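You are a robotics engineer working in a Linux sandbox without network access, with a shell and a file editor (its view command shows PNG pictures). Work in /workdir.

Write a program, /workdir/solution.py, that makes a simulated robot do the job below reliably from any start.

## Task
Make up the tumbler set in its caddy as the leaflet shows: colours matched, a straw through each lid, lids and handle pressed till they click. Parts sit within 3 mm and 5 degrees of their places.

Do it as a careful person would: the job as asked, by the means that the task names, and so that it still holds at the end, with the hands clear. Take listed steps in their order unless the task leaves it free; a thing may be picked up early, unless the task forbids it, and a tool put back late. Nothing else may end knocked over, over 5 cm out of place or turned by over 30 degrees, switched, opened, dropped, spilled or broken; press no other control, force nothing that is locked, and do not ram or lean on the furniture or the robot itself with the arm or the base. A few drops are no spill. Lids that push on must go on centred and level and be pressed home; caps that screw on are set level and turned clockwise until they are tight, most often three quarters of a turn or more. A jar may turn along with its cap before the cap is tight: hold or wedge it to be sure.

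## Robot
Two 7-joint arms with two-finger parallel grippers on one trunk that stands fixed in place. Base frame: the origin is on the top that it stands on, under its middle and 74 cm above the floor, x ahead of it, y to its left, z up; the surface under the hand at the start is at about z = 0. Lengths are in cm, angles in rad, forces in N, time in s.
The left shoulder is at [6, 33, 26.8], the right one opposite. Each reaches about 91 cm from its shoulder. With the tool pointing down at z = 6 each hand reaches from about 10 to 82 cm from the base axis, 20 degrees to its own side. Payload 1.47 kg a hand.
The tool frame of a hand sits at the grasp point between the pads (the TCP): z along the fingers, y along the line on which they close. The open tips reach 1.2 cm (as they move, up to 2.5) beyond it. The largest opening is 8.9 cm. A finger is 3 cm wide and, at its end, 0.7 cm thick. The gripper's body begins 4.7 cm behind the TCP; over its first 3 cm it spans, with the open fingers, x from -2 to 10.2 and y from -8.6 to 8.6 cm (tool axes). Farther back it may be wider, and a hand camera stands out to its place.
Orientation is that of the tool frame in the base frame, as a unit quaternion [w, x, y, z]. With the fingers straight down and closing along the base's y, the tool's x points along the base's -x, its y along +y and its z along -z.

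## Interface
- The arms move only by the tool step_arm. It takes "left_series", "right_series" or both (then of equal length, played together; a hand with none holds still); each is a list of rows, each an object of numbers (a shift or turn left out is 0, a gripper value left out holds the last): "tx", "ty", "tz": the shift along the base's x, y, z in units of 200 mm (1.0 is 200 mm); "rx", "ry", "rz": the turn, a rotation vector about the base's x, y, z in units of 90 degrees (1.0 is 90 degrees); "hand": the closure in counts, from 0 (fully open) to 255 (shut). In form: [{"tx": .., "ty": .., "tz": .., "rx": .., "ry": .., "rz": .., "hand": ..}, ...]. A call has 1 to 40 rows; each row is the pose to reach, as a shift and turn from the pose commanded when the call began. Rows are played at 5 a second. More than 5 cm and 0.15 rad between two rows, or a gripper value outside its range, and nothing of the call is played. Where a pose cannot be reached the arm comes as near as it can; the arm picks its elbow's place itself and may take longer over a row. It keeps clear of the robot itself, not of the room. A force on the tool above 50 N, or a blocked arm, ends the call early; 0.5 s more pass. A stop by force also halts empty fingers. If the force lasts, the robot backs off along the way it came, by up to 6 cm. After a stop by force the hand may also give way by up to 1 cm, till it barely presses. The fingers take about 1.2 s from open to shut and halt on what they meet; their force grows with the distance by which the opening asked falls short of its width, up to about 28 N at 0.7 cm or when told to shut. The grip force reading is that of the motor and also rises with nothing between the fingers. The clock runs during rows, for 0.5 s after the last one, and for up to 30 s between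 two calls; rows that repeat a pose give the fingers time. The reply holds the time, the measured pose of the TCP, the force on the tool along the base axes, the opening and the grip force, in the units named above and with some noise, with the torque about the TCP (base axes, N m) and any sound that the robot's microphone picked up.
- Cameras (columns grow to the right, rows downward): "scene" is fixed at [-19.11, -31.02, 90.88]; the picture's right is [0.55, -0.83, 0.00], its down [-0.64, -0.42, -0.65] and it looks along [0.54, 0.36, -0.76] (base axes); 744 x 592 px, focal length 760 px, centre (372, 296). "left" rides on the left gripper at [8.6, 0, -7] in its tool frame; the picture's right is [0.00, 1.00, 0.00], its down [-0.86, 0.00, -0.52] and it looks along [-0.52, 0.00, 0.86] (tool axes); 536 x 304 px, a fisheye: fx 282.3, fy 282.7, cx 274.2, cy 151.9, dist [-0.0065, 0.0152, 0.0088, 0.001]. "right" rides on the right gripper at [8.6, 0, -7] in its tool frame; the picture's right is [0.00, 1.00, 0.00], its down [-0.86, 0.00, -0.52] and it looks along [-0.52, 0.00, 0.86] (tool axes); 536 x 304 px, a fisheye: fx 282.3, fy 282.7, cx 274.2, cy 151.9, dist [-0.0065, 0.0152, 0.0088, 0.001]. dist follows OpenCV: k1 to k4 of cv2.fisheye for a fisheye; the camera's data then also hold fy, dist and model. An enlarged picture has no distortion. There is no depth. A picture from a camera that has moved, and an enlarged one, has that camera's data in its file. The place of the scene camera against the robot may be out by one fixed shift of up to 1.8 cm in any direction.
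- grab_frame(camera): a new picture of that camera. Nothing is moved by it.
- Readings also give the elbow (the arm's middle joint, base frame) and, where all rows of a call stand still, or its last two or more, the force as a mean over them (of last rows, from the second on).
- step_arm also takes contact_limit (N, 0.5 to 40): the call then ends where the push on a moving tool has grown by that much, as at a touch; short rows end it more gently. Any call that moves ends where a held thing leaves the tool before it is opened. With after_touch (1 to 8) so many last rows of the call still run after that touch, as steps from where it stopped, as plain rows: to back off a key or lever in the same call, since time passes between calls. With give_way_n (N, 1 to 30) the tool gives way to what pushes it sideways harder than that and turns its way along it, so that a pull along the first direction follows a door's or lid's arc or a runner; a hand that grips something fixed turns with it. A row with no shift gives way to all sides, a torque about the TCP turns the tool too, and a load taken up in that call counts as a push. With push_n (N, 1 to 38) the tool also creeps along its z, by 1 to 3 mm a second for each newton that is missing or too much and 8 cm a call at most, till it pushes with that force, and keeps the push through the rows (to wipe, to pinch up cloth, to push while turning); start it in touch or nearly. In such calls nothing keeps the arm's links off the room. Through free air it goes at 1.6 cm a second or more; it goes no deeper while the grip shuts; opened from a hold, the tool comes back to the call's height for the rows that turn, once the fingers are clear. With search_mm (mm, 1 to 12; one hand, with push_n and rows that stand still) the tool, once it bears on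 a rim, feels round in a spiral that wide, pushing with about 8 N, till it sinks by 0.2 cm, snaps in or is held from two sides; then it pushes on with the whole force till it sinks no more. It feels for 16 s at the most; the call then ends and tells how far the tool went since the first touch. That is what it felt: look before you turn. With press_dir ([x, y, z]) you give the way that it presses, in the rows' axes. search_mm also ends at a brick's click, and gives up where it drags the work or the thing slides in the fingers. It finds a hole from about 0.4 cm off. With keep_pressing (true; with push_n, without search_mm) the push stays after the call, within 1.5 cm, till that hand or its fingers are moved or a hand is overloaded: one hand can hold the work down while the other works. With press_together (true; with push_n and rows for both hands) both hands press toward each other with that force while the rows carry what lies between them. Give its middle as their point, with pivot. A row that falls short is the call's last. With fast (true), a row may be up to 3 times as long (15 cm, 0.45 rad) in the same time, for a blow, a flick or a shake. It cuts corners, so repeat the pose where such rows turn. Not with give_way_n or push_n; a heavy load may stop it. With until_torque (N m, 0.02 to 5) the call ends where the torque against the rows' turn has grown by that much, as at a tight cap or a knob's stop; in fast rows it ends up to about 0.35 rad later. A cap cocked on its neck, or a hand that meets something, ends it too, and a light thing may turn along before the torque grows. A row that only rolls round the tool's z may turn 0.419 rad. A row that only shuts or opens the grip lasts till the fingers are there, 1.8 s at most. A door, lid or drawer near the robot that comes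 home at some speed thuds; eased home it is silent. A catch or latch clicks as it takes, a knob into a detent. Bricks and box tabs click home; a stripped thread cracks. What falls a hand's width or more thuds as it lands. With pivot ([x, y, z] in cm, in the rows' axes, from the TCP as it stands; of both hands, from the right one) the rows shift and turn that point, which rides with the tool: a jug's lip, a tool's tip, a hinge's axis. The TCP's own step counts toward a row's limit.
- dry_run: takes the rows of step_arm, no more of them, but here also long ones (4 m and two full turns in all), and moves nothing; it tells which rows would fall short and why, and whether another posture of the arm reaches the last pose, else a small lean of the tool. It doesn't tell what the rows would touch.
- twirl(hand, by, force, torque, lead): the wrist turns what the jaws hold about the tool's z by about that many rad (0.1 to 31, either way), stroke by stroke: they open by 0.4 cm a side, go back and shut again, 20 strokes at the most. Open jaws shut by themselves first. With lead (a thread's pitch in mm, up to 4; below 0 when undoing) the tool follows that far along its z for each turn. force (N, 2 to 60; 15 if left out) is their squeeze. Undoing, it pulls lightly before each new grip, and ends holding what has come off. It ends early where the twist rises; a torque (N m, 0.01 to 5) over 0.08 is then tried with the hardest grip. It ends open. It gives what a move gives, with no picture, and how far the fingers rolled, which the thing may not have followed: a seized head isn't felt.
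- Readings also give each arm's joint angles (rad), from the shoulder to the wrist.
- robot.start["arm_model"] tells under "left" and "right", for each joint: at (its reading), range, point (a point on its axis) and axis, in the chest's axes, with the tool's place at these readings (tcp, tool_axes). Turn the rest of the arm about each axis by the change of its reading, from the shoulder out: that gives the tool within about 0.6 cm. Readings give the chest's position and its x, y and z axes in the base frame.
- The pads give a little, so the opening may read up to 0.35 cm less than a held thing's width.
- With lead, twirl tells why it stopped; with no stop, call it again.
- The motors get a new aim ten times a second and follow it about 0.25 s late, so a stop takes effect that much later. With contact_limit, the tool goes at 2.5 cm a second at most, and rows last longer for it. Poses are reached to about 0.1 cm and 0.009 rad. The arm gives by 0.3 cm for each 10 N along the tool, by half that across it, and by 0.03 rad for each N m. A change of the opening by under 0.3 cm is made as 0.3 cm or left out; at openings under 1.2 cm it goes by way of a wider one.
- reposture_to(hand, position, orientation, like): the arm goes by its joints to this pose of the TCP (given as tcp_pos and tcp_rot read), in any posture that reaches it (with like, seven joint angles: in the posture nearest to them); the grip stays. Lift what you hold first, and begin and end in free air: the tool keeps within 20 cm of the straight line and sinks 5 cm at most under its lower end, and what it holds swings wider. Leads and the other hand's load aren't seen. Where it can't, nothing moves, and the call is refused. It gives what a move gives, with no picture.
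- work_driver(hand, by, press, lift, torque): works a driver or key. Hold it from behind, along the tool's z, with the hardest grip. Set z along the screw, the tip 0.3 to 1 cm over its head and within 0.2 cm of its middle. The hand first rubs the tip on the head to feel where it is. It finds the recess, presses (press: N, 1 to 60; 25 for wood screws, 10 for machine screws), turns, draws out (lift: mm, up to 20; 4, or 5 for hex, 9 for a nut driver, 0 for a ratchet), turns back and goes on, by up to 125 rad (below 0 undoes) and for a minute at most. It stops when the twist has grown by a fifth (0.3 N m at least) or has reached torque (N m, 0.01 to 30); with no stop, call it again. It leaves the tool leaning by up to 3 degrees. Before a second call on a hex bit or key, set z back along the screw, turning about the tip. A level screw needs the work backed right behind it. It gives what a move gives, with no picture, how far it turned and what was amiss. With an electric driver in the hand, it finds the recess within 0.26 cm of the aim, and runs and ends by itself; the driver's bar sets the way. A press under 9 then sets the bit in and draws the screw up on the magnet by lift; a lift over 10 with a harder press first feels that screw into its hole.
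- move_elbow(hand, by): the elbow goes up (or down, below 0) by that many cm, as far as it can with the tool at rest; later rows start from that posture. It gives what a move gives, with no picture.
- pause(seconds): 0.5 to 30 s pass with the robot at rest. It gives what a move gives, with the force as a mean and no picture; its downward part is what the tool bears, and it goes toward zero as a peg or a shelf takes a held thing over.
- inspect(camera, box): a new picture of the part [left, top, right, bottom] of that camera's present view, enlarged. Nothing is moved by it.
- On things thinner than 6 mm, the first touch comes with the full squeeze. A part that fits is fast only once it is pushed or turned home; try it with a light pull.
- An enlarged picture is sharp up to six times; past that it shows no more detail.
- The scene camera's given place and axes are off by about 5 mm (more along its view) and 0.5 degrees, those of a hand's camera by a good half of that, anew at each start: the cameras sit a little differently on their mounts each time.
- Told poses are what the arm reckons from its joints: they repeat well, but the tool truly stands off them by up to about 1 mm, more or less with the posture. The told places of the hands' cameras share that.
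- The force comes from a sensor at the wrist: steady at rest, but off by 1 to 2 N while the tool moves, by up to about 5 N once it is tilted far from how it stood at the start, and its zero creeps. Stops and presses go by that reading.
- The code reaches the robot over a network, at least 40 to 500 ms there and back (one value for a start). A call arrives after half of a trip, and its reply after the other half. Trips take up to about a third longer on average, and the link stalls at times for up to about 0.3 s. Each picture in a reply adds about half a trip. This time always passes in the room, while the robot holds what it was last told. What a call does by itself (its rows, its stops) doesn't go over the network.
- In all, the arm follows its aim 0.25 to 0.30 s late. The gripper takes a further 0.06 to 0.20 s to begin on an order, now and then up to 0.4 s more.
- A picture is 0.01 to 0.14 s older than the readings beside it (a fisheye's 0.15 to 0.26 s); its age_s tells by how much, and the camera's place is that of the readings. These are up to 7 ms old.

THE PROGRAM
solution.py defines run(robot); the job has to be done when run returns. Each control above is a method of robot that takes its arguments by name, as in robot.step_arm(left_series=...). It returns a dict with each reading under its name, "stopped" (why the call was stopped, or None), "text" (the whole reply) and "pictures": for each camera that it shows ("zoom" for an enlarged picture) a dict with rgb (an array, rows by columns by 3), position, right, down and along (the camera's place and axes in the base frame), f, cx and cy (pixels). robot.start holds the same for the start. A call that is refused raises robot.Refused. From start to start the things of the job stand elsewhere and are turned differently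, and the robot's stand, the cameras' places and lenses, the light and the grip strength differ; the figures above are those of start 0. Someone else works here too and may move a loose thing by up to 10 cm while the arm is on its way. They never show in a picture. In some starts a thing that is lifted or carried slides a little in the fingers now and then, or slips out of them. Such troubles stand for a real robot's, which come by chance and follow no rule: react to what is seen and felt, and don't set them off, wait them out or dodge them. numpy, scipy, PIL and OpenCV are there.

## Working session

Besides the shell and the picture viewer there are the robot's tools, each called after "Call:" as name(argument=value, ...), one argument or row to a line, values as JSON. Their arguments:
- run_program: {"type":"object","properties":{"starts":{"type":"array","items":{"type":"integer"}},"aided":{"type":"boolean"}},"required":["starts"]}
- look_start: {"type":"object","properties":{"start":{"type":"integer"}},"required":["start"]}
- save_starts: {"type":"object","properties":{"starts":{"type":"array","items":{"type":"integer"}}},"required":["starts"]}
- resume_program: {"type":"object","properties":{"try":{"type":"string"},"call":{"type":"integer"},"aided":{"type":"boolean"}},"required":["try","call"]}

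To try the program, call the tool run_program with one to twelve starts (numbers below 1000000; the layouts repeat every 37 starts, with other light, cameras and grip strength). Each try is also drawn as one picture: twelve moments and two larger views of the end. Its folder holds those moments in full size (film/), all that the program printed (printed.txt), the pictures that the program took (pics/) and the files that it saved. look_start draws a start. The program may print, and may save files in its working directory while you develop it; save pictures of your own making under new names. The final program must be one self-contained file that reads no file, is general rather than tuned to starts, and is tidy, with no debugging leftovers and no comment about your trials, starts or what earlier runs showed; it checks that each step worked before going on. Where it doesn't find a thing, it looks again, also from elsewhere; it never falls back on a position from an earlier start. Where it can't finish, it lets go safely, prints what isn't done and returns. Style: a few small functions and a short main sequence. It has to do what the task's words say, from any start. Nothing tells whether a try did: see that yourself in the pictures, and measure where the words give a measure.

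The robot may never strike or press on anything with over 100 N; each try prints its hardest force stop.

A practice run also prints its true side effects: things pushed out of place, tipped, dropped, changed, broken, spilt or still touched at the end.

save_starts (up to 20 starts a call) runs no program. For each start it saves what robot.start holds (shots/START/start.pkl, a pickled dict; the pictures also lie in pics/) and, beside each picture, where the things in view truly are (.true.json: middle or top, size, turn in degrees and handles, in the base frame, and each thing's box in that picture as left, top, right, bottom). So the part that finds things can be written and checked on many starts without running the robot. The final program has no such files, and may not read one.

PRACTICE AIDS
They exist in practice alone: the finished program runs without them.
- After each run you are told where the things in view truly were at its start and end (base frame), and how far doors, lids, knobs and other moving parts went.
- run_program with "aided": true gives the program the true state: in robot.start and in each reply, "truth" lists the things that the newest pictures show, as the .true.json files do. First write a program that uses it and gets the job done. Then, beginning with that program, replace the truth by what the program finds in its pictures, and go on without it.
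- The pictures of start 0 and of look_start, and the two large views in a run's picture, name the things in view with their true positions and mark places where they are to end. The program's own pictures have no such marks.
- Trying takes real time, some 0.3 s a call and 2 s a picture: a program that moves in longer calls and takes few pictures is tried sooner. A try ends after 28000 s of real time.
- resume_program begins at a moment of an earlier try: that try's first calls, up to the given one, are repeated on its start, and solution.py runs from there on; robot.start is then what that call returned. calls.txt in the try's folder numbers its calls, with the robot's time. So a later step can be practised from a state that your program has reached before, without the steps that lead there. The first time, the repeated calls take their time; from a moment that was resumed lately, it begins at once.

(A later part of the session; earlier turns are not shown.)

View /workdir/tmp/v.png

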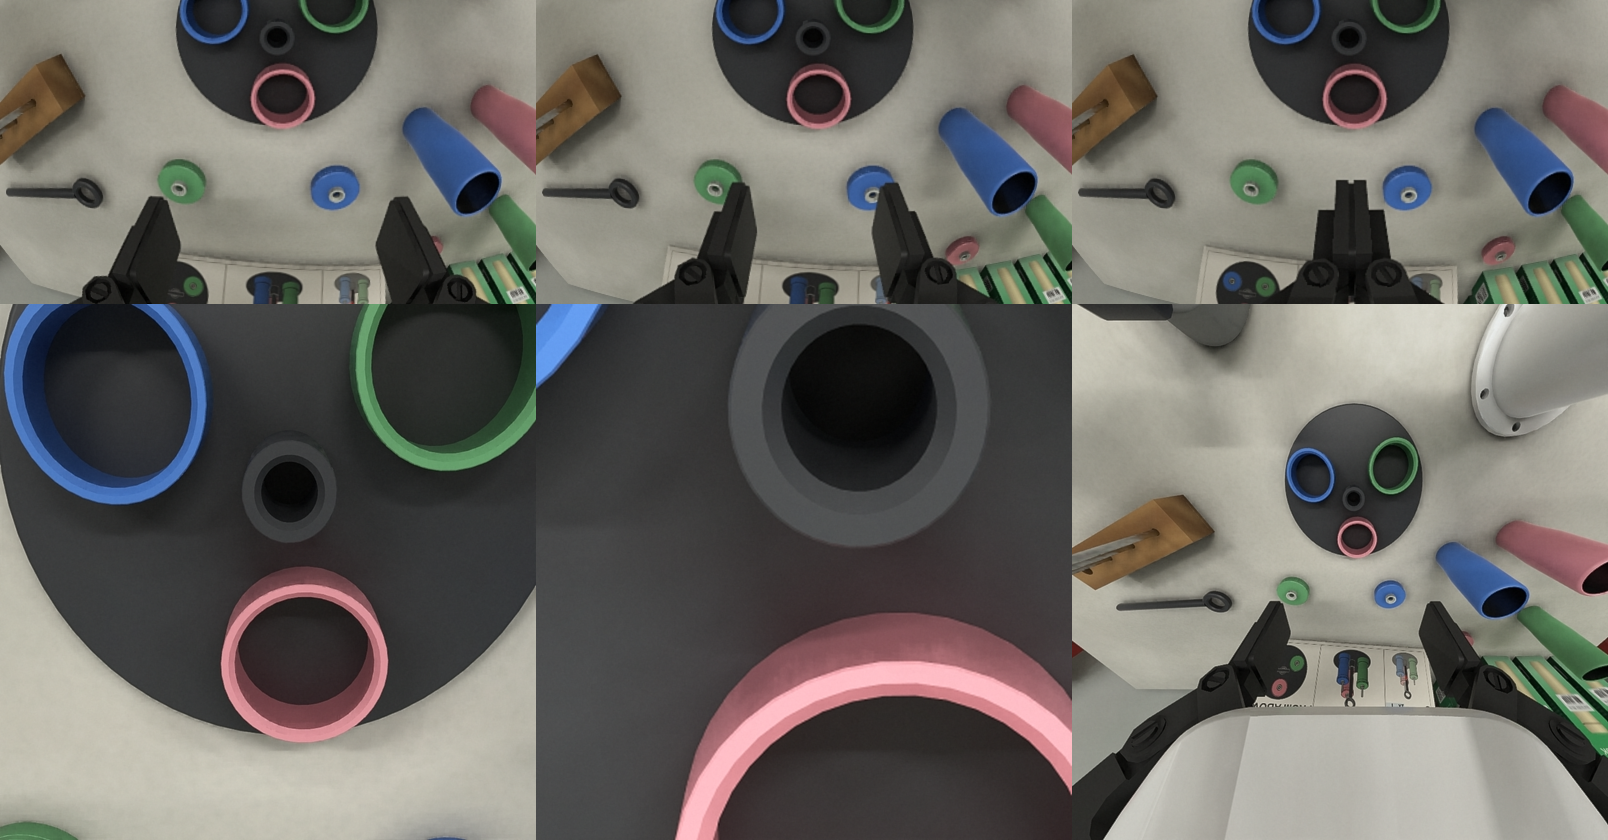

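View /workdir/runs/004_start0/pics/006_zoom.png

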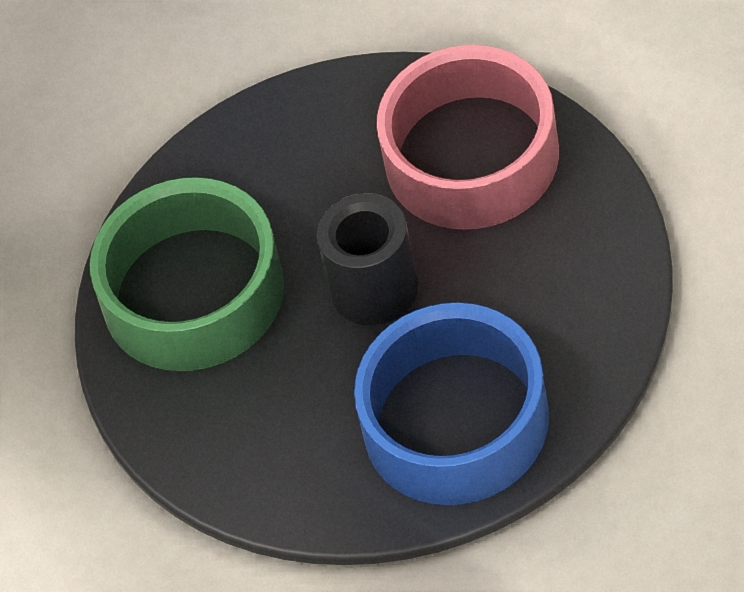

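```bash
cd /workdir; python3 - <<'EOF'
import pickle, numpy as np
from scipy.spatial.transform import Rotation as Rot
np.set_printoptions(precision=4,suppress=True,linewidth=150)
for i in range(6):
    d=pickle.load(open(f'shots/{i}/start.pkl','rb'))
    for h in ('left','right'):
        p=d['pictures'][h]; m=d['arm_model'][h]
        R=np.array(m['tool_axes']).T
        print(i,h,R.T@(p['position']-np.array(d[h+'_tcp_pos'])),R.T@p['right'],R.T@p['along'],p['f'],p['cx'],p['cy'],p['dist'])
EOF
mkdir -p dev; cat > dev/base.py <<'EOF'
import numpy as np, cv2, pickle
from scipy.spatial.transform import Rotation as Rot
UP=np.array([0,0,1.])
BASES={'left':np.array([6.,33,0]),'right':np.array([6.,-33,0])}
def wrap(a): return (a+np.pi)%(2*np.pi)-np.pi
def turn(a): return Rot.from_rotvec(UP*a)
def down(phi, lean=0.):
    "tool down, camera toward phi; lean>0 tips the fingers toward the camera's side"
    return turn(phi)*Rot.from_rotvec([np.pi,0,0])*Rot.from_rotvec([0,lean,0])
class Arm:
    def __init__(s,robot,side):
        s.robot,s.side,s.base=robot,side,BASES[side]; s.note(robot.start)
    def note(s,r):
        s.r=r; w,x,y,z=r[s.side+'_tcp_rot']
        s.pos=np.array(r[s.side+'_tcp_pos']); s.rot=Rot.from_quat([x,y,z,w])
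        s.gap=r[s.side+'_finger_gap']; s.force=np.array(r[s.side+'_force']); s.q=np.array(r[s.side+'_joint angles'])
        return r
    def rows(s,poses,gap=None):
        out=[]
        for p,R in poses:
            v=np.r_[(p-s.pos)/20,(R*s.rot.inv()).as_rotvec()/(np.pi/2)]
            out.append(dict(zip(('tx','ty','tz','rx','ry','rz'),map(float,v))))
            if gap is not None: out[-1]['hand']=float(np.clip((8.95-gap)/8.95*254,0,255)) if gap>0 else 255
        return out
    def play(s,poses,gap=None,**k):
        for i in range(0,len(poses),20):
            r=s.note(s.robot.step_arm(**{s.side+'_series':s.rows(poses[i:i+20],gap)},**k))
            if r['stopped']: break
        return r
    def line(s,p,R=None,step=3.5,start=None):
        p0,R0=start or (s.pos,s.rot); p=np.array(p,float); R=R0 if R is None else R
        rv=(R*R0.inv()).as_rotvec()
        n=int(max(1,np.ceil(np.linalg.norm(p-p0)/step),np.ceil(np.linalg.norm(rv)/0.13)))
        return [(p0+(p-p0)*i/n,Rot.from_rotvec(rv*i/n)*R0) for i in range(1,n+1)]
    def polar(s,p,R):
        d=p-s.base; az=np.arctan2(d[1],d[0])
        w,x,y,z=(turn(-az)*R*down(0).inv()).as_quat(scalar_first=True)
        roll=wrap(2*np.arctan2(z,w))
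        tilt=(turn(-az)*R*down(roll).inv()).as_rotvec()
        return np.r_[np.hypot(d[0],d[1]),az,p[2],roll,tilt]
    def unpolar(s,v):
        return s.base+[v[0]*np.cos(v[1]),v[0]*np.sin(v[1]),v[2]], turn(v[1])*Rot.from_rotvec(v[4:])*down(v[3])
    def arc(s,p,R,start=None):
        a,b=s.polar(*(start or (s.pos,s.rot))),s.polar(np.array(p,float),R); d=b-a
        n=int(max(1,np.ceil(np.linalg.norm([d[0],d[1]*max(a[0],b[0]),d[2]])/4),np.ceil((abs(d[1]+d[3])+np.linalg.norm(d[4:])*1.5)/0.13)))
        return [s.unpolar(a+d*i/n) for i in range(1,n+1)]
    def go(s,p,R,**k):
        r=s.play(s.arc(p,R),**k)
        e=np.linalg.norm(s.pos-p)
        if r['stopped'] or e>0.5: print('GO',s.side,np.round(p,1),r['stopped'],round(e,2),r['text'].split('\n')[-1][:200])
        return r
    def move(s,p,R=None,step=3.5,**k): return s.play(s.line(p,R,step),**k)
    def settle(s,p,R):
        for _ in range(2): r=s.move(p,R)
        return r
    def grip(s,gap): return s.play([(s.pos,s.rot)],gap)
    def dry(s,poses): return s.robot.dry_run(**{s.side+'_series':s.rows(poses)})['text']
    def frame(s): return s.robot.grab_frame(camera=s.side)['pictures'][s.side]
    def zoom(s,c,r):
        tool=s.rot.inv().apply(np.array(c)-s.pos)-[8.6,0,-7]
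        v=np.array([[0,1,0],[-.855,0,-.518],[-.518,0,.855]])@tool
        th=np.arctan2(np.hypot(*v[:2]),v[2]); uv=v[:2]/np.hypot(*v[:2])*th*282.3+[274.2,151.9]
        h=282.3*r/np.linalg.norm(v)
        box=[int(max(0,uv[0]-h)),int(max(0,uv[1]-h)),int(min(536,uv[0]+h)),int(min(304,uv[1]+h))]
        return s.robot.inspect(camera=s.side,box=box)['pictures']['zoom']
EOF
cat > solution.py <<'EOF'
import sys; sys.path.insert(0,'/workdir/dev')
from base import *
D=np.radians
def run(robot):
    L,R=Arm(robot,'left'),Arm(robot,'right')
    T=robot.start['truth']; g=lambda n:[np.array(t['centre']) for t in T if t['name']==n]
    data=[]
    for a in (L,R): a.move([*a.pos[:2],40])
    R.go(np.array([14,-62,40.]),down(D(-75)))
    print(R.q,R.r['right_elbow'])
    def views(a,name,c,r,spec):
        for phi,h,off in spec:
            Rr=down(D(phi)); p=np.array([c[0],c[1],h])+Rr.apply([off,0,0])
            a.go(p,Rr); a.settle(p,Rr)
            print(name,phi,h,np.round(a.pos-p,2),np.round((a.rot*Rr.inv()).as_rotvec(),4),a.q,a.r[a.side+'_elbow'])
            data.append((name,a.side,a.pos,a.rot.as_quat(),a.zoom(c,r)))
    cad=g('tumbler caddy')[0]
    views(L,'caddy',cad+[0,0,1],10,[(-150,25,-1),(-90,25,-1),(-30,25,-1),(30,25,-1),(90,25,-1),(0,36,3)])
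    for tum in g('straw tumbler')[:2]:
        views(L,'tumbler',tum+[0,0,3],7,[(-90,25,0),(0,25,3),(90,25,6)])
    lid=sorted(g('straw lid'),key=lambda c:abs(c[1]))[0]
    L.go(np.array([30,15,30.]),down(0))
    views(L,'lid',lid,3.5,[(-90,22,-3),(0,22,0),(90,22,8)])
    L.go(np.array([14,62,40.]),down(D(75)))
    print(L.q,L.r['left_elbow'])
    views(R,'handle',g('caddy handle')[0],13,[(-90,28,0),(0,28,0),(90,28,0)])
    views(R,'block',g('straw block')[0]+[0,0,6],13,[(-90,30,0),(0,30,5),(90,30,0)])
    s=g('steel straw')[1]
    views(R,'straw',s+[0,0,8.7],2.5,[(-90,24,0),(0,24,0),(90,24,0)])
    views(R,'hole',s*[1,1,0]+[0,0,4.5],2.5,[(0,24,0)])
    pickle.dump((T,data),open('data.pkl','wb'))
EOF
```

```text
0 left [ 8.5707  0.0403 -6.9192] [-0.0022  1.     -0.0012] [-0.5175 -0.0001  0.8557] 282.3 274.2 151.9 [-0.0065  0.0152  0.0088  0.001 ]
0 right [ 8.5893 -0.1152 -6.9508] [-0.0024  1.     -0.0012] [-0.5173 -0.0003  0.8558] 282.3 274.2 151.9 [-0.0065  0.0152  0.0088  0.001 ]
1 left [ 8.6879 -0.0419 -6.9126] [-0.0017  1.      0.    ] [-0.5183 -0.0009  0.8552] 282.3 274.2 151.9 [-0.0065  0.0152  0.0088  0.001 ]
1 right [ 8.6231  0.1317 -6.9887] [-0.0014  1.      0.0002] [-0.5181 -0.0008  0.8553] 282.3 274.2 151.9 [-0.0065  0.0152  0.0088  0.001 ]
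2 left [ 8.5537  0.0482 -6.9077] [-0.001   1.     -0.0012] [-0.5167  0.0005  0.8563] 282.3 274.2 151.9 [-0.0065  0.0152  0.0088  0.001 ]
2 right [ 8.6041 -0.1354 -7.0049] [-0.0011  1.     -0.0012] [-0.5165  0.0004  0.8563] 282.3 274.2 151.9 [-0.0065  0.0152  0.0088  0.001 ]
3 left [ 8.5893  0.0181 -6.9209] [ 0.0015  1.     -0.0001] [-0.5162  0.0009  0.8565] 282.3 274.2 151.9 [-0.0065  0.0152  0.0088  0.001 ]
3 right [ 8.7245 -0.0542 -6.987 ] [ 0.0012  1.     -0.0002] [-0.5163  0.0008  0.8564] 282.3 274.2 151.9 [-0.0065  0.0152  0.0088  0.001 ]
4 left [ 8.6014 -0.0574 -6.9283] [-0.0007  1.      0.0014] [-0.5174 -0.0016  0.8558] 282.3 274.2 151.9 [-0.0065  0.0152  0.0088  0.001 ]
4 right [ 8.7579 -0.0337 -7.0126] [-0.0005  1.      0.0014] [-0.5171 -0.0015  0.8559] 282.3 274.2 151.9 [-0.0065  0.0152  0.0088  0.001 ]
5 left [ 8.5827 -0.0175 -6.9366] [0.0001 1.     0.0002] [-0.5186 -0.      0.855 ] 282.3 274.2 151.9 [-0.0065  0.0152  0.0088  0.001 ]
5 right [ 8.743  -0.0602 -6.9888] [0.0001 1.     0.0004] [-0.5186 -0.0004  0.8549] 282.3 274.2 151.9 [-0.0065  0.0152  0.0088  0.001 ]
```

Call:
run_program(
  starts=[13],
  aided=true,
)

```text
start 13: the program ran to its end; ended at 171 s after 110 calls; force stops 0; side effects: none; picture: runs/005_start13/film.png
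truly, at the start (base frame, cm): tumbler caddy middle [32.9, 11.3, 2.0], turned -3.0 degrees; straw tumbler middle [44.3, 26.8, 6.3], turned 114.0 degrees; steel straw middle [32.9, -12.5, 9.4], turned -87.0 degrees; straw tumbler middle [44.3, 35.5, 6.3], turned 96.0 degrees; steel straw middle [33.2, -17.5, 9.4], turned -87.0 degrees; straw tumbler middle [33.2, 45.5, 6.3], turned -25.0 degrees; steel straw middle [33.5, -22.4, 9.4], turned -87.0 degrees; straw lid middle [43.9, -10.7, 1.1], turned -66.0 degrees; straw lid middle [25.6, 30.0, 1.1], turned -100.0 degrees; straw lid middle [13.2, 17.8, 1.1], turned 68.0 degrees; caddy handle middle [14.2, -7.1, 0.8], turned -13.0 degrees; straw block middle [33.4, -20.0, 2.3], turned -87.0 degrees; tumbler leaflet middle [63.4, 2.4, 13.3], turned -89.0 degrees; tumbler box middle [60.9, 42.3, 9.5], turned -90.0 degrees; tumbler box middle [70.0, 42.3, 9.5], turned -93.0 degrees
truly, at the end (base frame, cm): tumbler caddy middle [32.9, 11.3, 2.0], turned -3.0 degrees; straw tumbler middle [44.3, 26.8, 6.3], turned 114.0 degrees; steel straw middle [32.9, -12.5, 9.4], turned -87.0 degrees; straw tumbler middle [44.3, 35.5, 6.3], turned 96.0 degrees; steel straw middle [33.2, -17.5, 9.4], turned -87.0 degrees; straw tumbler middle [33.2, 45.5, 6.3], turned -25.0 degrees; steel straw middle [33.5, -22.4, 9.4], turned -87.0 degrees; straw lid middle [43.9, -10.7, 1.1], turned -66.0 degrees; straw lid middle [25.6, 30.0, 1.1], turned -100.0 degrees; straw lid middle [13.2, 17.8, 1.1], turned 68.0 degrees; caddy handle middle [14.2, -7.1, 0.8], turned -13.0 degrees; straw block middle [33.4, -20.0, 2.3], turned -87.0 degrees; tumbler leaflet middle [63.4, 2.4, 13.3], turned -89.0 degrees
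-90 25 [-0.01 -0.09  0.  ] [ 0.     -0.0028 -0.    ] [ 0.246 -0.29  -0.077  2.274 -0.024  1.154 -1.388] [2.89, 34.18, 56.4]
tumbler 0 25 [ 0.   -0.07  0.07] [-0.006  0.004 -0.   ] [ 0.079 -0.185  0.065  2.173  0.019  1.155  0.134] [5.69, 32.7, 56.6]
tumbler 90 25 [ 0.1  -0.03 -0.04] [-0.0057  0.      0.    ] [-0.143 -0.304  0.133  2.286  0.049  1.157  1.534] [2.3, 31.8, 56.3]
tumbler -90 25 [-0.03  0.05  0.01] [-0.0028 -0.0057  0.0028] [ 0.237 -0.319 -0.274  2.29  -0.091  1.157 -1.557] [2.11, 35.39, 56.19]
tumbler 0 25 [ 0.02  0.01 -0.04] [0.006 0.002 0.006] [ 0.059 -0.199 -0.11   2.189 -0.03   1.152 -0.031] [5.31, 33.61, 56.61]
tumbler 90 25 [-0.01 -0.02  0.04] [0.0028 0.     0.    ] [-0.171 -0.274 -0.042  2.258 -0.016  1.155  1.367] [3.09, 32.69, 56.41]
lid -90 22 [ 0.04 -0.04  0.06] [-0.0028 -0.0028  0.0028] [ 0.592  0.3    0.264  1.691 -0.086  1.155 -0.689] [16.49, 24.29, 53.31]
lid 0 22 [-0.02 -0.03 -0.03] [0.008 0.004 0.002] [ 0.785  0.38   0.089  1.567 -0.038  1.203  0.883] [16.79, 21.49, 52.09]
lid 90 22 [-0.03 -0.07 -0.02] [0.0028 0.     0.0028] [ 0.848  0.178 -0.098  1.847  0.017  1.119  2.318] [13.21, 25.59, 54.7]
[ 0.021 -0.925 -0.668  2.011 -0.55   1.883  0.698] [-14.91, 36.68, 47.7]
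handle -90 28 [-0.07  0.06  0.03] [ 0.0042 -0.0014 -0.    ] [ 0.223 -1.035  0.674  2.463  0.569  1.592  2.196] [-17.29, -34.9, 45.3]
handle 0 28 [ 0.09 -0.03  0.05] [0.    0.004 0.006] [ 0.641 -0.822  0.44   2.489  0.323  1.435  0.901] [-10.01, -42.09, 50.19]
handle 90 28 [0.07 0.08 0.06] [-0.      0.      0.0014] [ 1.065 -0.733  0.148  2.501  0.101  1.368 -0.419] [-2.29, -46.4, 52.1]
block -90 30 [0.   0.02 0.04] [ 0.0014 -0.0042 -0.0028] [ 0.042 -0.646  0.3    2.375  0.182  1.389  1.827] [-7.7, -31.99, 53.21]
block 0 30 [-0.02  0.06  0.08] [0.    0.008 0.002] [ 0.337 -0.438  0.037  2.251  0.017  1.333  0.365] [-1.3, -35.4, 55.59]
block 90 30 [ 0.01  0.08 -0.01] [ 0.0014  0.0042 -0.0028] [ 0.688 -0.614 -0.185  2.372 -0.105  1.381 -1.014] [-3.2, -41.79, 53.69]
straw -90 24 [ 0.01 -0.04  0.06] [ 0.     -0.0057 -0.    ] [ 0.007 -0.62   0.431  2.508  0.258  1.215  1.847] [-7.2, -30.91, 53.4]
straw 0 24 [-0.02  0.05  0.02] [ 0.004 -0.    -0.006] [ 0.342 -0.56   0.15   2.512  0.089  1.187  0.443] [-4.79, -35.99, 54.4]
straw 90 24 [0.05 0.11 0.04] [-0.     -0.0057  0.    ] [ 0.686 -0.56  -0.14   2.513 -0.086  1.182 -0.97 ] [-2.19, -40.58, 54.39]
hole 0 24 [ 0.03 -0.08  0.  ] [ 0.006  0.006 -0.006] [ 0.34  -0.557  0.145  2.51   0.093  1.189  0.435] [-4.68, -36.0, 54.41]
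```

```bash
cd /workdir; head -14 runs/005_start13/printed.txt | cut -c1-250; python3 - <<'EOF'
import pickle, cv2, numpy as np
T,data=pickle.load(open('runs/005_start13/data.pkl','rb'))
ims=[cv2.resize(d[4]['rgb'][...,::-1],(310,310),interpolation=cv2.INTER_AREA) for d in data]
print([(d[0],d[4]['rgb'].shape[:2],round(d[4]['f'])) for d in data])
while len(ims)%6: ims.append(ims[0]*0)
cv2.imwrite('tmp/v.png',np.vstack([np.hstack(ims[i:i+6]) for i in range(0,len(ims),6)]))
EOF
```

```text
[-0.298 -0.752 -0.581  2.032 -0.391  1.763  0.49 ] [-10.9, -30.79, 51.19]
caddy -150 25 [ 0.01 -0.02 -0.07] [ 0.0014  0.0025 -0.0036] [ 0.684 -0.421 -0.028  2.388 -0.012  1.176 -1.96 ] [0.49, 37.69, 55.69]
caddy -90 25 [0.02 0.05 0.08] [ 0.0042 -0.0014 -0.0014] [ 0.497 -0.464  0.138  2.412  0.061  1.192 -0.974] [-1.81, 36.4, 55.3]
caddy -30 25 [-0.03 -0.01 -0.05] [-0.0035 -0.0053 -0.0022] [ 0.312 -0.504  0.318  2.429  0.164  1.196  0.009] [-3.81, 34.51, 54.91]
caddy 30 25 [0.01 0.02 0.  ] [0.0023 0.0068 0.0047] [ 0.103 -0.518  0.511  2.396  0.262  1.225  0.993] [-4.71, 31.52, 54.51]
caddy 90 25 [ 0.01 -0.01 -0.01] [-0.0057  0.0057  0.0014] [-0.126 -0.557  0.693  2.365  0.372  1.248  1.937] [-5.52, 28.19, 53.8]
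caddy 0 36 [ 0.04 -0.01  0.06] [-0.006  0.002  0.004] [ 0.152 -0.394  0.372  2.019  0.147  1.492  0.489] [-1.01, 32.07, 55.69]
tumbler -90 25 [-0.01 -0.09  0.  ] [ 0.     -0.0028 -0.    ] [ 0.246 -0.29  -0.077  2.274 -0.024  1.154 -1.388] [2.89, 34.18, 56.4]
tumbler 0 25 [ 0.   -0.07  0.07] [-0.006  0.004 -0.   ] [ 0.079 -0.185  0.065  2.173  0.019  1.155  0.134] [5.69, 32.7, 56.6]
tumbler 90 25 [ 0.1  -0.03 -0.04] [-0.0057  0.      0.    ] [-0.143 -0.304  0.133  2.286  0.049  1.157  1.534] [2.3, 31.8, 56.3]
tumbler -90 25 [-0.03  0.05  0.01] [-0.0028 -0.0057  0.0028] [ 0.237 -0.319 -0.274  2.29  -0.091  1.157 -1.557] [2.11, 35.39, 56.19]
tumbler 0 25 [ 0.02  0.01 -0.04] [0.006 0.002 0.006] [ 0.059 -0.199 -0.11   2.189 -0.03   1.152 -0.031] [5.31, 33.61, 56.61]
tumbler 90 25 [-0.01 -0.02  0.04] [0.0028 0.     0.    ] [-0.171 -0.274 -0.042  2.258 -0.016  1.155  1.367] [3.09, 32.69, 56.41]
lid -90 22 [ 0.04 -0.04  0.06] [-0.0028 -0.0028  0.0028] [ 0.592  0.3    0.264  1.691 -0.086  1.155 -0.689] [16.49, 24.29, 53.31]
[('caddy', (536, 536), 691), ('caddy', (536, 536), 695), ('caddy', (536, 536), 691), ('caddy', (536, 536), 695), ('caddy', (536, 536), 691), ('caddy', (536, 536), 988), ('tumbler', (536, 536), 838), ('tumbler', (536, 536), 910), ('tumbler', (536, 536), 978), ('tumbler', (536, 536), 831), ('tumbler', (536, 536), 910), ('tumbler', (536, 536), 985), ('lid', (536, 536), 1909), ('lid', (536, 536), 2000), ('lid', (536, 536), 2000), ('handle', (536, 536), 619), ('handle', (536, 536), 622), ('handle', (536, 536), 622), ('block', (536, 536), 517), ('block', (536, 536), 557), ('block', (536, 536), 517), ('straw', (536, 536), 1625), ('straw', (536, 536), 1625), ('straw', (536, 536), 1643), ('hole', (536, 536), 2000)]
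```

View /workdir/tmp/v.png

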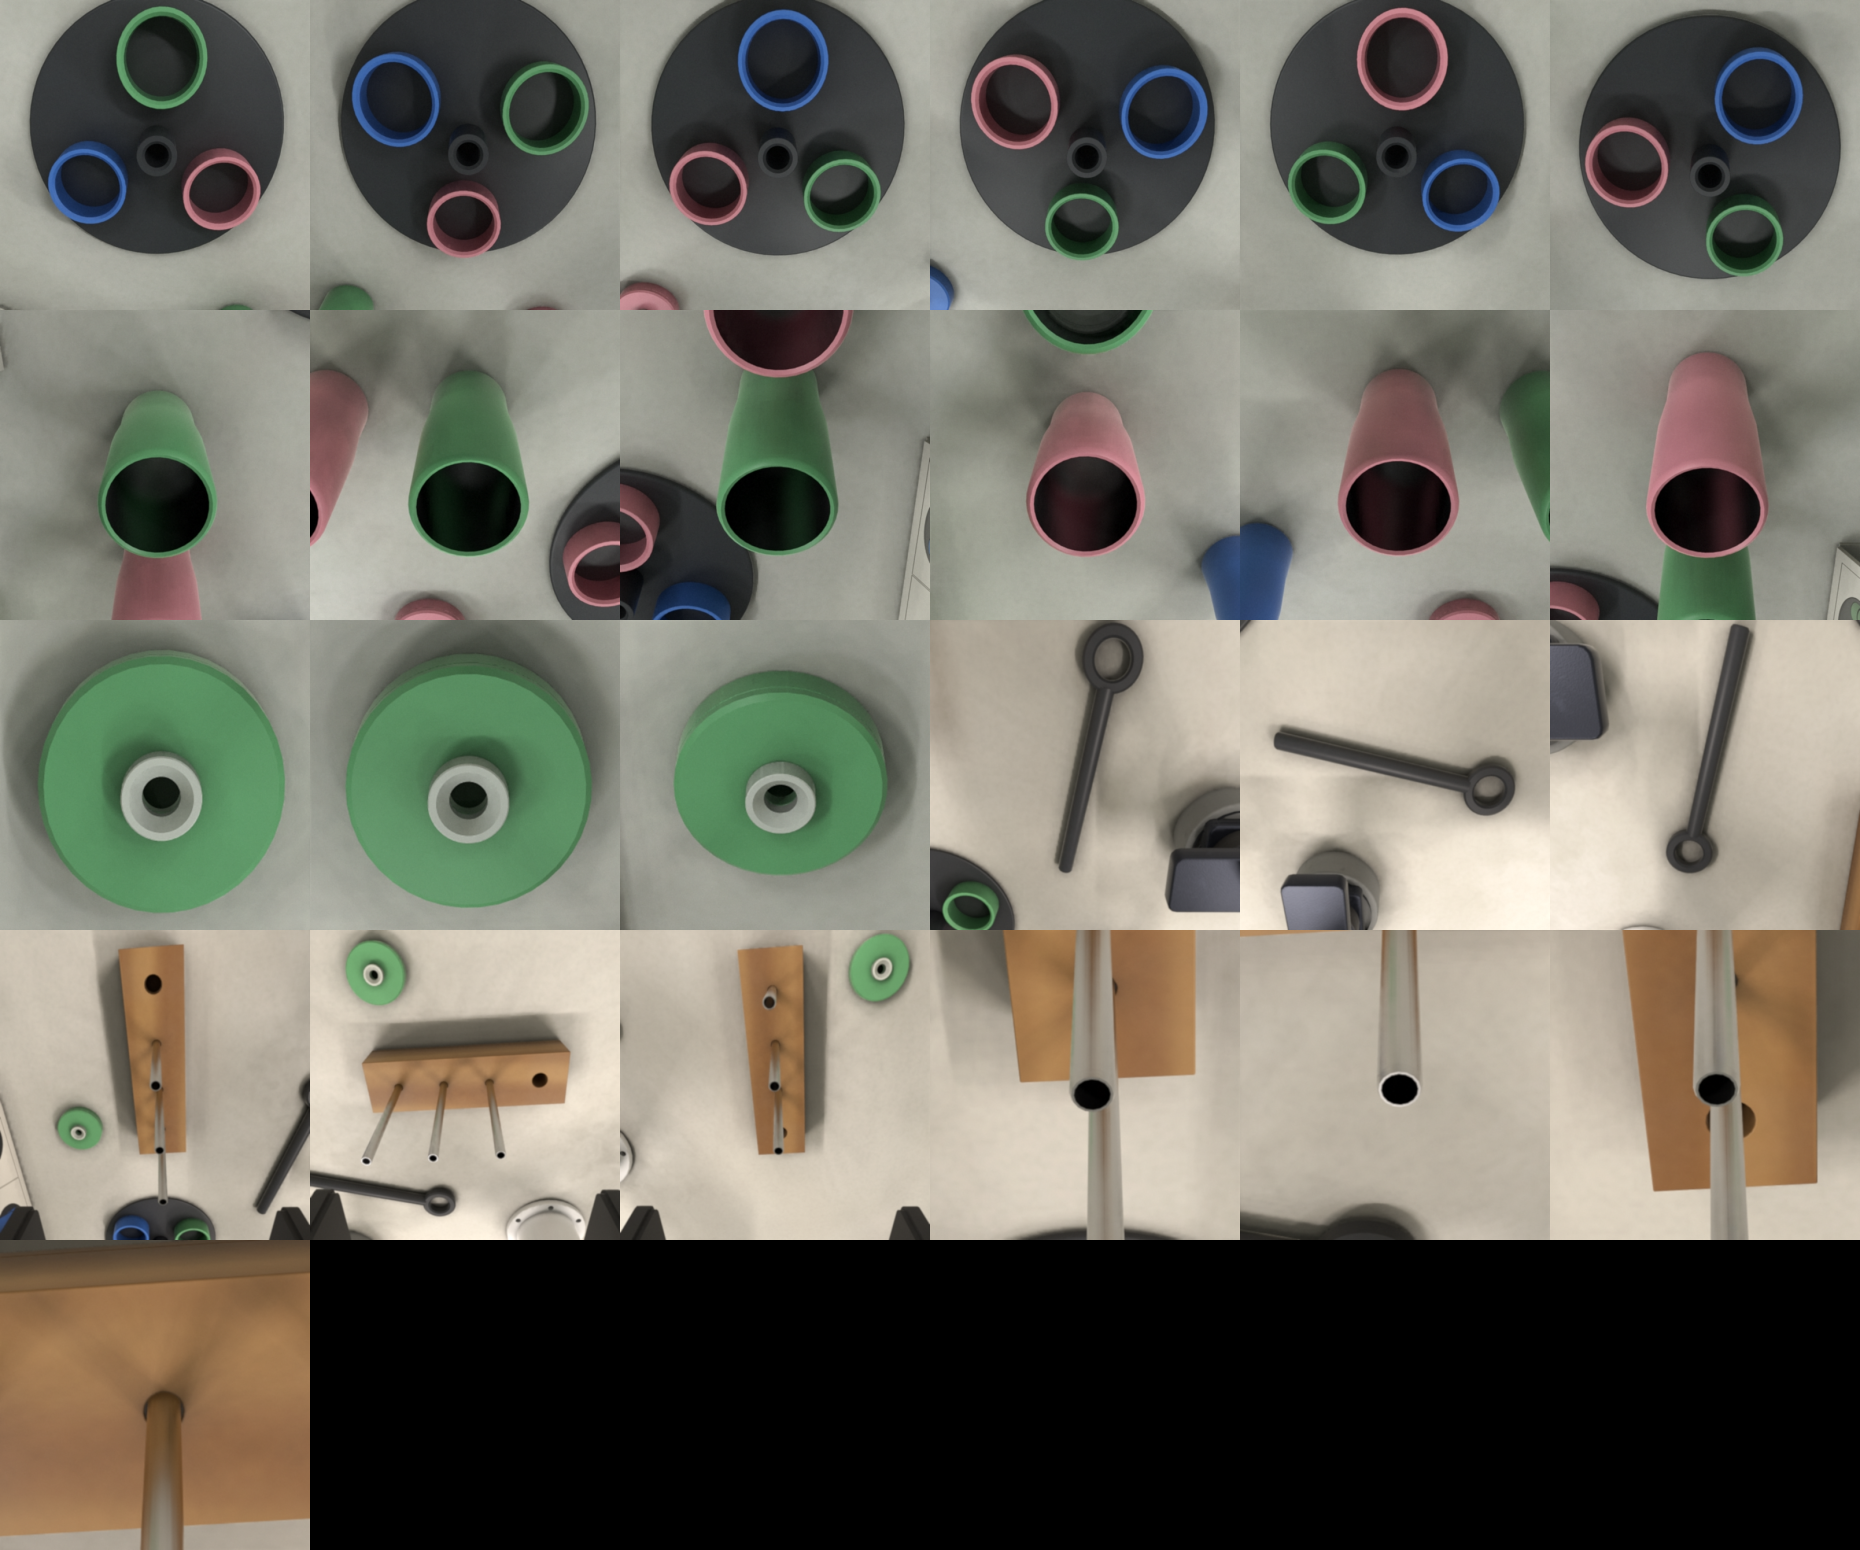

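```bash
cd /workdir; cat > tmp/fit1.py <<'EOF'
import pickle, cv2, numpy as np
from scipy.spatial.transform import Rotation as Rot
from scipy.optimize import least_squares
from scipy.ndimage import map_coordinates, gaussian_filter1d
np.set_printoptions(precision=3,suppress=True,linewidth=150)
T,data=pickle.load(open('runs/005_start13/data.pkl','rb'))
def cam(p,x):
    A=np.array([p['right'],p['down'],p['along']]).T
    return p['position']+A@x[:3], A@Rot.from_rotvec(x[3:]).as_matrix()
def proj(p,x,P):
    o,A=cam(p,x); v=(P-o)@A; return v[...,:2]/v[...,2:]*p['f']+[p['cx'],p['cy']]
def hit(p,x,uv,z):
    o,A=cam(p,x); d=np.c_[(uv-[p['cx'],p['cy']])/p['f'],np.ones(len(uv))]@A.T
    return o+d*((z-o[2])/d[:,2:])
def edges(p,x,c,r,z,sign,side,reach,feat):
    a=np.linspace(0,2*np.pi,90,endpoint=False); n=np.c_[np.cos(a),np.sin(a),0*a]; c=np.r_[c[:2],z]
    o=cam(p,x)[0]; k=((c+r*n-o)*n).sum(1)/np.linalg.norm(c-o)
    n=n[k*side>0.03] if side else n
    s=np.linspace(-reach,reach,41)
    uv=proj(p,x,c+n[:,None]*(r+s)[None,:,None])
    im=feat(p['rgb'].astype(float))
    v=map_coordinates(im,[uv[...,1]-.5,uv[...,0]-.5],order=1,mode='nearest')
    g=sign*gaussian_filter1d(v,1.2,axis=1,order=1); i=g[:,2:-2].argmax(1)+2; j=np.arange(len(i))
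    d=0.5*(g[j,i-1]-g[j,i+1])/(g[j,i-1]-2*g[j,i]+g[j,i+1]-1e-9)
    uv=proj(p,x,c+n*(r+s[i]+np.clip(d,-1,1)*(s[1]-s[0]))[:,None])
    return uv[(uv>3).all(1)&(uv<533).all(1)]
lum=lambda im:im.mean(2); chroma=lambda im:im.max(2)-im.min(2); white=lambda im:im.min(2)
g=lambda n:[np.array(t['centre']) for t in T if t['name']==n]
P=dict(x=np.zeros(6),xr=np.zeros(6),cad=np.r_[g('tumbler caddy')[0][:2],np.radians(-3)],Rc=np.array([6.]),
  t0=g('straw tumbler')[0][:2],t1=g('straw tumbler')[1][:2],lid=g('straw lid')[0][:2],st=g('steel straw')[1][:2],
  ro_top=np.array([2.7,3.]),ro_bot=np.array([2.7,.6]),ri_top=np.array([2.25,2.8]),ri_bot=np.array([2.25,.6]),plate=np.array([9.6,.5]),sock_i=np.array([.83,3.7]),sock_o=np.array([1.4,4.]),
  rim_i=np.array([2.2,12.5]),rim_o=np.array([2.5,12.4]),grom=np.array([.9,2.2]),lid_o=np.array([2.92,1.2]),lid_b=np.array([2.92,0.]),bore=np.array([.33,18.1]))
def feats(P):
    F=[];nt=0
    for name,side,_,_,p in data:
        if name=='caddy':
            for k in range(3):
                c=lambda P,k=k:P['cad'][:2]+P['Rc']*np.array([np.cos(P['cad'][2]+np.pi/2+k*2*np.pi/3),np.sin(P['cad'][2]+np.pi/2+k*2*np.pi/3)])
                F+=[(p,'x',c,'ro_top',-1,1,chroma),(p,'x',c,'ro_bot',-1,-1,chroma),(p,'x',c,'ri_top',1,-1,chroma),(p,'x',c,'ri_bot',1,1,chroma)]
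            c=lambda P:P['cad'][:2]
            F+=[(p,'x',c,'plate',1,1,lum),(p,'x',c,'sock_i',1,-1,lum),(p,'x',c,'sock_o',-1,1,lum)]
        if name=='tumbler':
            c=lambda P,k='t%d'%(nt//3):P[k]; nt+=1
            F+=[(p,'x',c,'rim_i',1,0,lum),(p,'x',c,'rim_o',-1,1,chroma)]
        if name=='lid':
            c=lambda P:P['lid']
            F+=[(p,'x',c,'grom',-1,1,white),(p,'x',c,'lid_o',-1,1,chroma),(p,'x',c,'lid_b',-1,-1,chroma)]
    return F
free=[k for k in P if k not in('xr','st','bore')]
def unpack(v):
    Q=dict(P);i=0
    for k in free: Q[k]=v[i:i+len(P[k])]; i+=len(P[k])
    return Q
for reach in (.6,.35,.2,.15):
    F=feats(P); E=[edges(p,P[x],c(P),*P[d],sg,sd,reach,ft) for p,x,c,d,sg,sd,ft in F]
    def res(v,split=False):
        Q=unpack(v)
        r=[np.linalg.norm(hit(p,Q[x],uv,Q[d][1])[:,:2]-c(Q),axis=1)-Q[d][0] for (p,x,c,d,*_),uv in zip(F,E)]
        return r if split else np.r_[np.concatenate(r),5*(Q['rim_i'][1]-12.5),5*(Q['grom'][1]-2.2),(Q['sock_o'][1]-4)*1]
    s=least_squares(res,np.concatenate([P[k] for k in free]),loss='cauchy',f_scale=reach/6); P=unpack(s.x)
for k in free: 
    r=[a for a,f in zip(res(s.x,True),F) if f[3]==k]
    print(k,P[k], np.median(abs(np.concatenate(r))).round(3) if r else '')
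print(P['x'][3:]*57.3, g('tumbler caddy'),g('straw tumbler'),g('straw lid')[0])
def rect(p,x,c,z,half,n=600):
    u=np.linspace(-half,half,n); G=np.stack([*np.meshgrid(c[0]+u,c[1]-u),np.full((n,n),z)],-1)
    uv=(proj(p,x,G)-.5).astype(np.float32); im=cv2.remap(p['rgb'][...,::-1],uv[...,0],uv[...,1],cv2.INTER_CUBIC).copy()
    return im
d=lambda n,i:[a[4] for a in data if a[0]==n][i]
ims=[rect(d('lid',1),P['x'],P['lid'],2.2,1.5),rect(d('handle',1),P['xr'],g('caddy handle')[0],.8,12),rect(d('block',1),P['xr'],g('straw block')[0],4.5,12)]
cv2.imwrite('tmp/v.png',np.hstack(ims))
EOF
time python3 tmp/fit1.py
```

```text
x [ 0.005 -0.172  0.259 -0.002 -0.002 -0.005] 
cad [32.846 11.269 -0.055] 
Rc [5.789] 
t0 [44.309 26.832] 
t1 [44.344 35.468] 
lid [ 43.93  -10.679] 
ro_top [2.885 2.977] 0.01
ro_bot [2.89  3.082] 0.014
ri_top [2.403 2.833] 0.009
ri_bot [2.424 0.625] 0.019
plate [9.556 0.503] 0.011
sock_i [0.823 3.835] 0.008
sock_o [1.379 4.014] 0.013
rim_i [ 2.22  12.501] 0.01
rim_o [ 2.541 12.437] 0.015
grom [0.929 2.235] 0.011
lid_o [2.923 1.377] 0.013
lid_b [ 2.851 -0.131] 0.036
[-0.089 -0.101 -0.29 ] [array([32.9, 11.3,  2. ])] [array([44.3, 26.8,  6.3]), array([44.3, 35.5,  6.3]), array([33.2, 45.5,  6.3])] [ 43.9 -10.7   1.1]
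real	0m16.437s
user	0m21.154s
sys	0m0.171s
```

View /workdir/tmp/v.png

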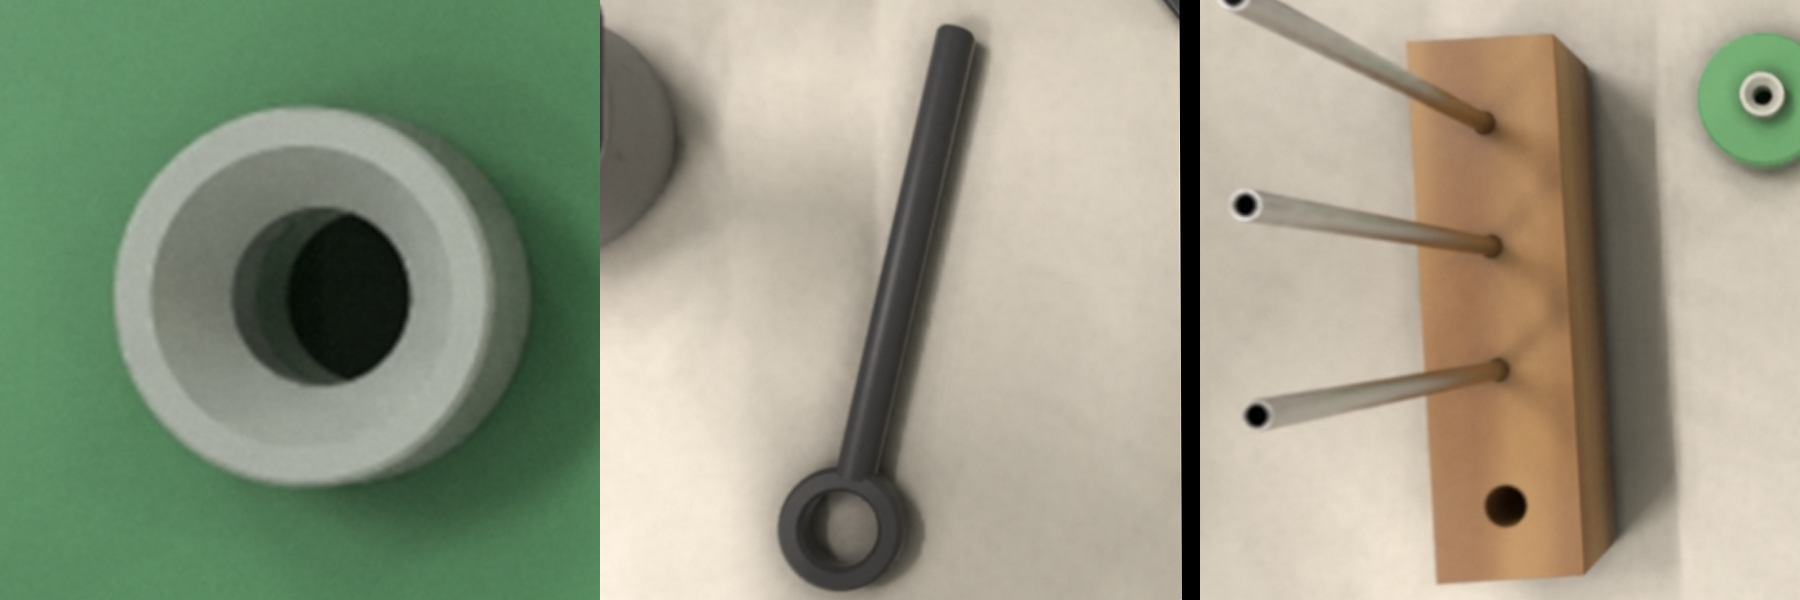

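```bash
cd /workdir; cat > solution.py <<'EOF'
import sys; sys.path.insert(0,'/workdir/dev')
from base import *
D=np.radians
np.set_printoptions(precision=3,suppress=True,linewidth=150)
def run(robot):
    L,R=Arm(robot,'left'),Arm(robot,'right')
    p=np.array([32,-2,30.]); Q=down(D(-90))
    R.go(np.array([14,-62,40.]),down(D(-75)))
    L.go(p,Q)
    def raw(tag,rows,**k):
        r=L.note(robot.step_arm(left_series=rows,**k)); print(tag,r['time_s'],L.pos-p,(L.rot*Q.inv()).as_rotvec()*1000,L.force)
    raw('zero',[{}]); raw('zero',[{}]); raw('zero',[{}]*5)
    for i in range(6): raw('dx .03',[{'tx':.03/20}])
    for i in range(6): raw('rx 2m',[{'rx':.002/1.5708}])
    for i in range(3):
        raw('+3',[{'tz':3/20}]); raw('-3',[{'tz':-3/20}])
    for i in range(3): raw('updown',[{'tz':1/20},{'tz':0}])
    for i in range(3): raw('updown',[{'tz':1/20},{'tz':0},{},{}])
    r=L.note(robot.pause(seconds=2)); print('pause',L.pos-p,(L.rot*Q.inv()).as_rotvec()*1000)
    for gap in (8.9,7,5.9,3,1.6,0):
        L.grip(gap); L.move([23,-3,4],Q); 
        r=L.move([23,-3,0],Q,step=.3,contact_limit=3); print('touch',gap,L.gap,r['time_s'],L.pos,L.force,r['stopped'])
        if gap==0: print(r['text'])
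        raw('zero',[{}]*3)
        L.move([23,-3,4],Q); print(L.pos)
    L.move([23,-3,25],Q)
EOF
```

```text
(no output)
```

Call:
run_program(
  starts=[1],
)

```text
start 1: the program ran to its end; ended at 95 s after 62 calls; force stops 2, the hardest at 69 N; side effects: none; picture: runs/006_start1/film.png
truly, at the start (base frame, cm): tumbler caddy middle [34.5, 8.1, 2.0], turned -99.0 degrees; straw tumbler middle [32.8, 27.7, 6.3], turned -180.0 degrees; steel straw middle [26.2, -11.6, 9.4], turned -85.0 degrees; straw tumbler middle [42.4, 48.9, 6.3], turned 159.0 degrees; steel straw middle [26.7, -16.6, 9.4], turned -85.0 degrees; straw tumbler middle [42.3, 28.5, 6.3], turned 102.0 degrees; steel straw middle [27.1, -21.6, 9.4], turned -85.0 degrees; straw lid middle [42.2, -9.3, 1.1], turned -10.0 degrees; straw lid middle [21.2, 36.5, 1.1], turned 26.0 degrees; straw lid middle [15.0, 18.5, 1.1], turned 83.0 degrees; caddy handle middle [33.8, -26.3, 4.3], turned 149.0 degrees; straw block middle [26.9, -19.1, 2.3], turned -85.0 degrees; tumbler leaflet middle [60.4, 10.8, 13.3], turned -85.0 degrees
truly, at the end (base frame, cm): tumbler caddy middle [34.5, 8.1, 2.0], turned -99.0 degrees; straw tumbler middle [32.8, 27.7, 6.3], turned -180.0 degrees; steel straw middle [26.2, -11.7, 9.4], turned -86.0 degrees; straw tumbler middle [42.4, 48.9, 6.3], turned 159.0 degrees; steel straw middle [26.7, -16.6, 9.4], turned -85.0 degrees; straw tumbler middle [42.3, 28.5, 6.3], turned 102.0 degrees; steel straw middle [27.1, -21.6, 9.4], turned -85.0 degrees; straw lid middle [42.2, -9.3, 1.1], turned -10.0 degrees; straw lid middle [21.2, 36.5, 1.1], turned 26.0 degrees; straw lid middle [15.0, 18.5, 1.1], turned 83.0 degrees; caddy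 handle middle [33.9, -26.2, 4.3], turned 160.0 degrees; straw block middle [26.9, -19.1, 2.3], turned -85.0 degrees; tumbler leaflet middle [60.4, 10.8, 13.3], turned -85.0 degrees
.   -3.    1.86] [ 0.  -0.4  0.7] stopped in row 10 (left hand): the force on the tool changed by as much as was asked; the commanded pose now lies on the row's line, as far along as the tool got
zero 61.7 [ -9.    -1.   -28.14] [-0.    -0.    -1.413] [-0.1 -0.6  0.4]
[22.84 -2.95  4.01]
touch 5.9 5.88 67.8 [23.09 -3.02  2.12] [-0.3 -0.2  0.3] stopped in row 9 (left hand): the force on the tool changed by as much as was asked; the commanded pose now lies on the row's line, as far along as the tool got
zero 69.3 [ -8.92  -1.01 -27.88] [ 0.    -0.     2.829] [-0.2 -0.3  0. ]
[22.94 -3.05  3.99]
touch 3 3.01 75.3 [22.97 -2.99  2.45] [-0.1  0.2  0.9] stopped in row 7 (left hand): the force on the tool changed by as much as was asked; the commanded pose now lies on the row's line, as far along as the tool got
zero 76.8 [ -9.03  -1.   -27.55] [ 0.    -0.     2.829] [-0.2  0.   0.4]
[22.95 -2.97  4.02]
touch 1.6 1.61 82.7 [23.06 -2.97  2.52] [-0.1  0.   1.5] stopped in row 7 (left hand): the force on the tool changed by as much as was asked; the commanded pose now lies on the row's line, as far along as the tool got
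zero 84.2 [ -8.94  -0.96 -27.48] [ 0.    -0.     2.829] [-0.1 -0.3  0.4]
[22.98 -3.06  3.97]
touch 0 0.0 90.1 [22.98 -2.98  2.41] [-0.1 -0.2  0. ] stopped in row 8 (left hand): the force on the tool changed by as much as was asked; the commanded pose now lies on the row's line, as far along as the tool got
time_s: 90.1
left_tcp_pos: [22.98, -2.98, 2.41]
left_tcp_rot: [0.0, 0.708, -0.706, 0.0]
left_force: [-0.1, -0.2, 0.0]
left_ft_torque: [0.02, -0.02, 0.01]
left_finger_gap: 0.0
left_grasp_force: 22.8
left_joint angles: [0.824, 0.188, 0.29, 2.515, -0.124, 0.447, -0.349]
left_elbow: [12.02, 24.3, 54.58]
right_tcp_pos: [14.01, -61.99, 40.02]
right_tcp_rot: [-0.001, 0.794, -0.608, -0.002]
right_force: [-0.3, 0.2, -0.4]
right_ft_torque: [-0.04, -0.04, 0.0]
right_finger_gap: 8.89
right_grasp_force: 0.0
right_joint angles: [-0.351, -0.728, -0.559, 2.03, -0.365, 1.752, 0.454]
right_elbow: [-10.14, -30.09, 51.7]
left joints allow a turn about the tool's z of: [3.316, -4.189]
chest position: [-0.01, 0.02, 26.79]
chest axes: [[1.0, 0.0, 0.0], [0.0, 1.0, 0.0], [0.0, 0.0, 1.0]]
stops so far: 2, the hardest at 69 N
stopped in row 8 (left hand): the force on the tool changed by as much as was asked; the commanded pose now lies on the row's line, as far along as the tool got
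zero 91.6 [ -9.02  -0.98 -27.59] [ 0.    -0.     2.829] [-0.4 -0.1  0.3]
[23.03 -2.98  4.  ]
```

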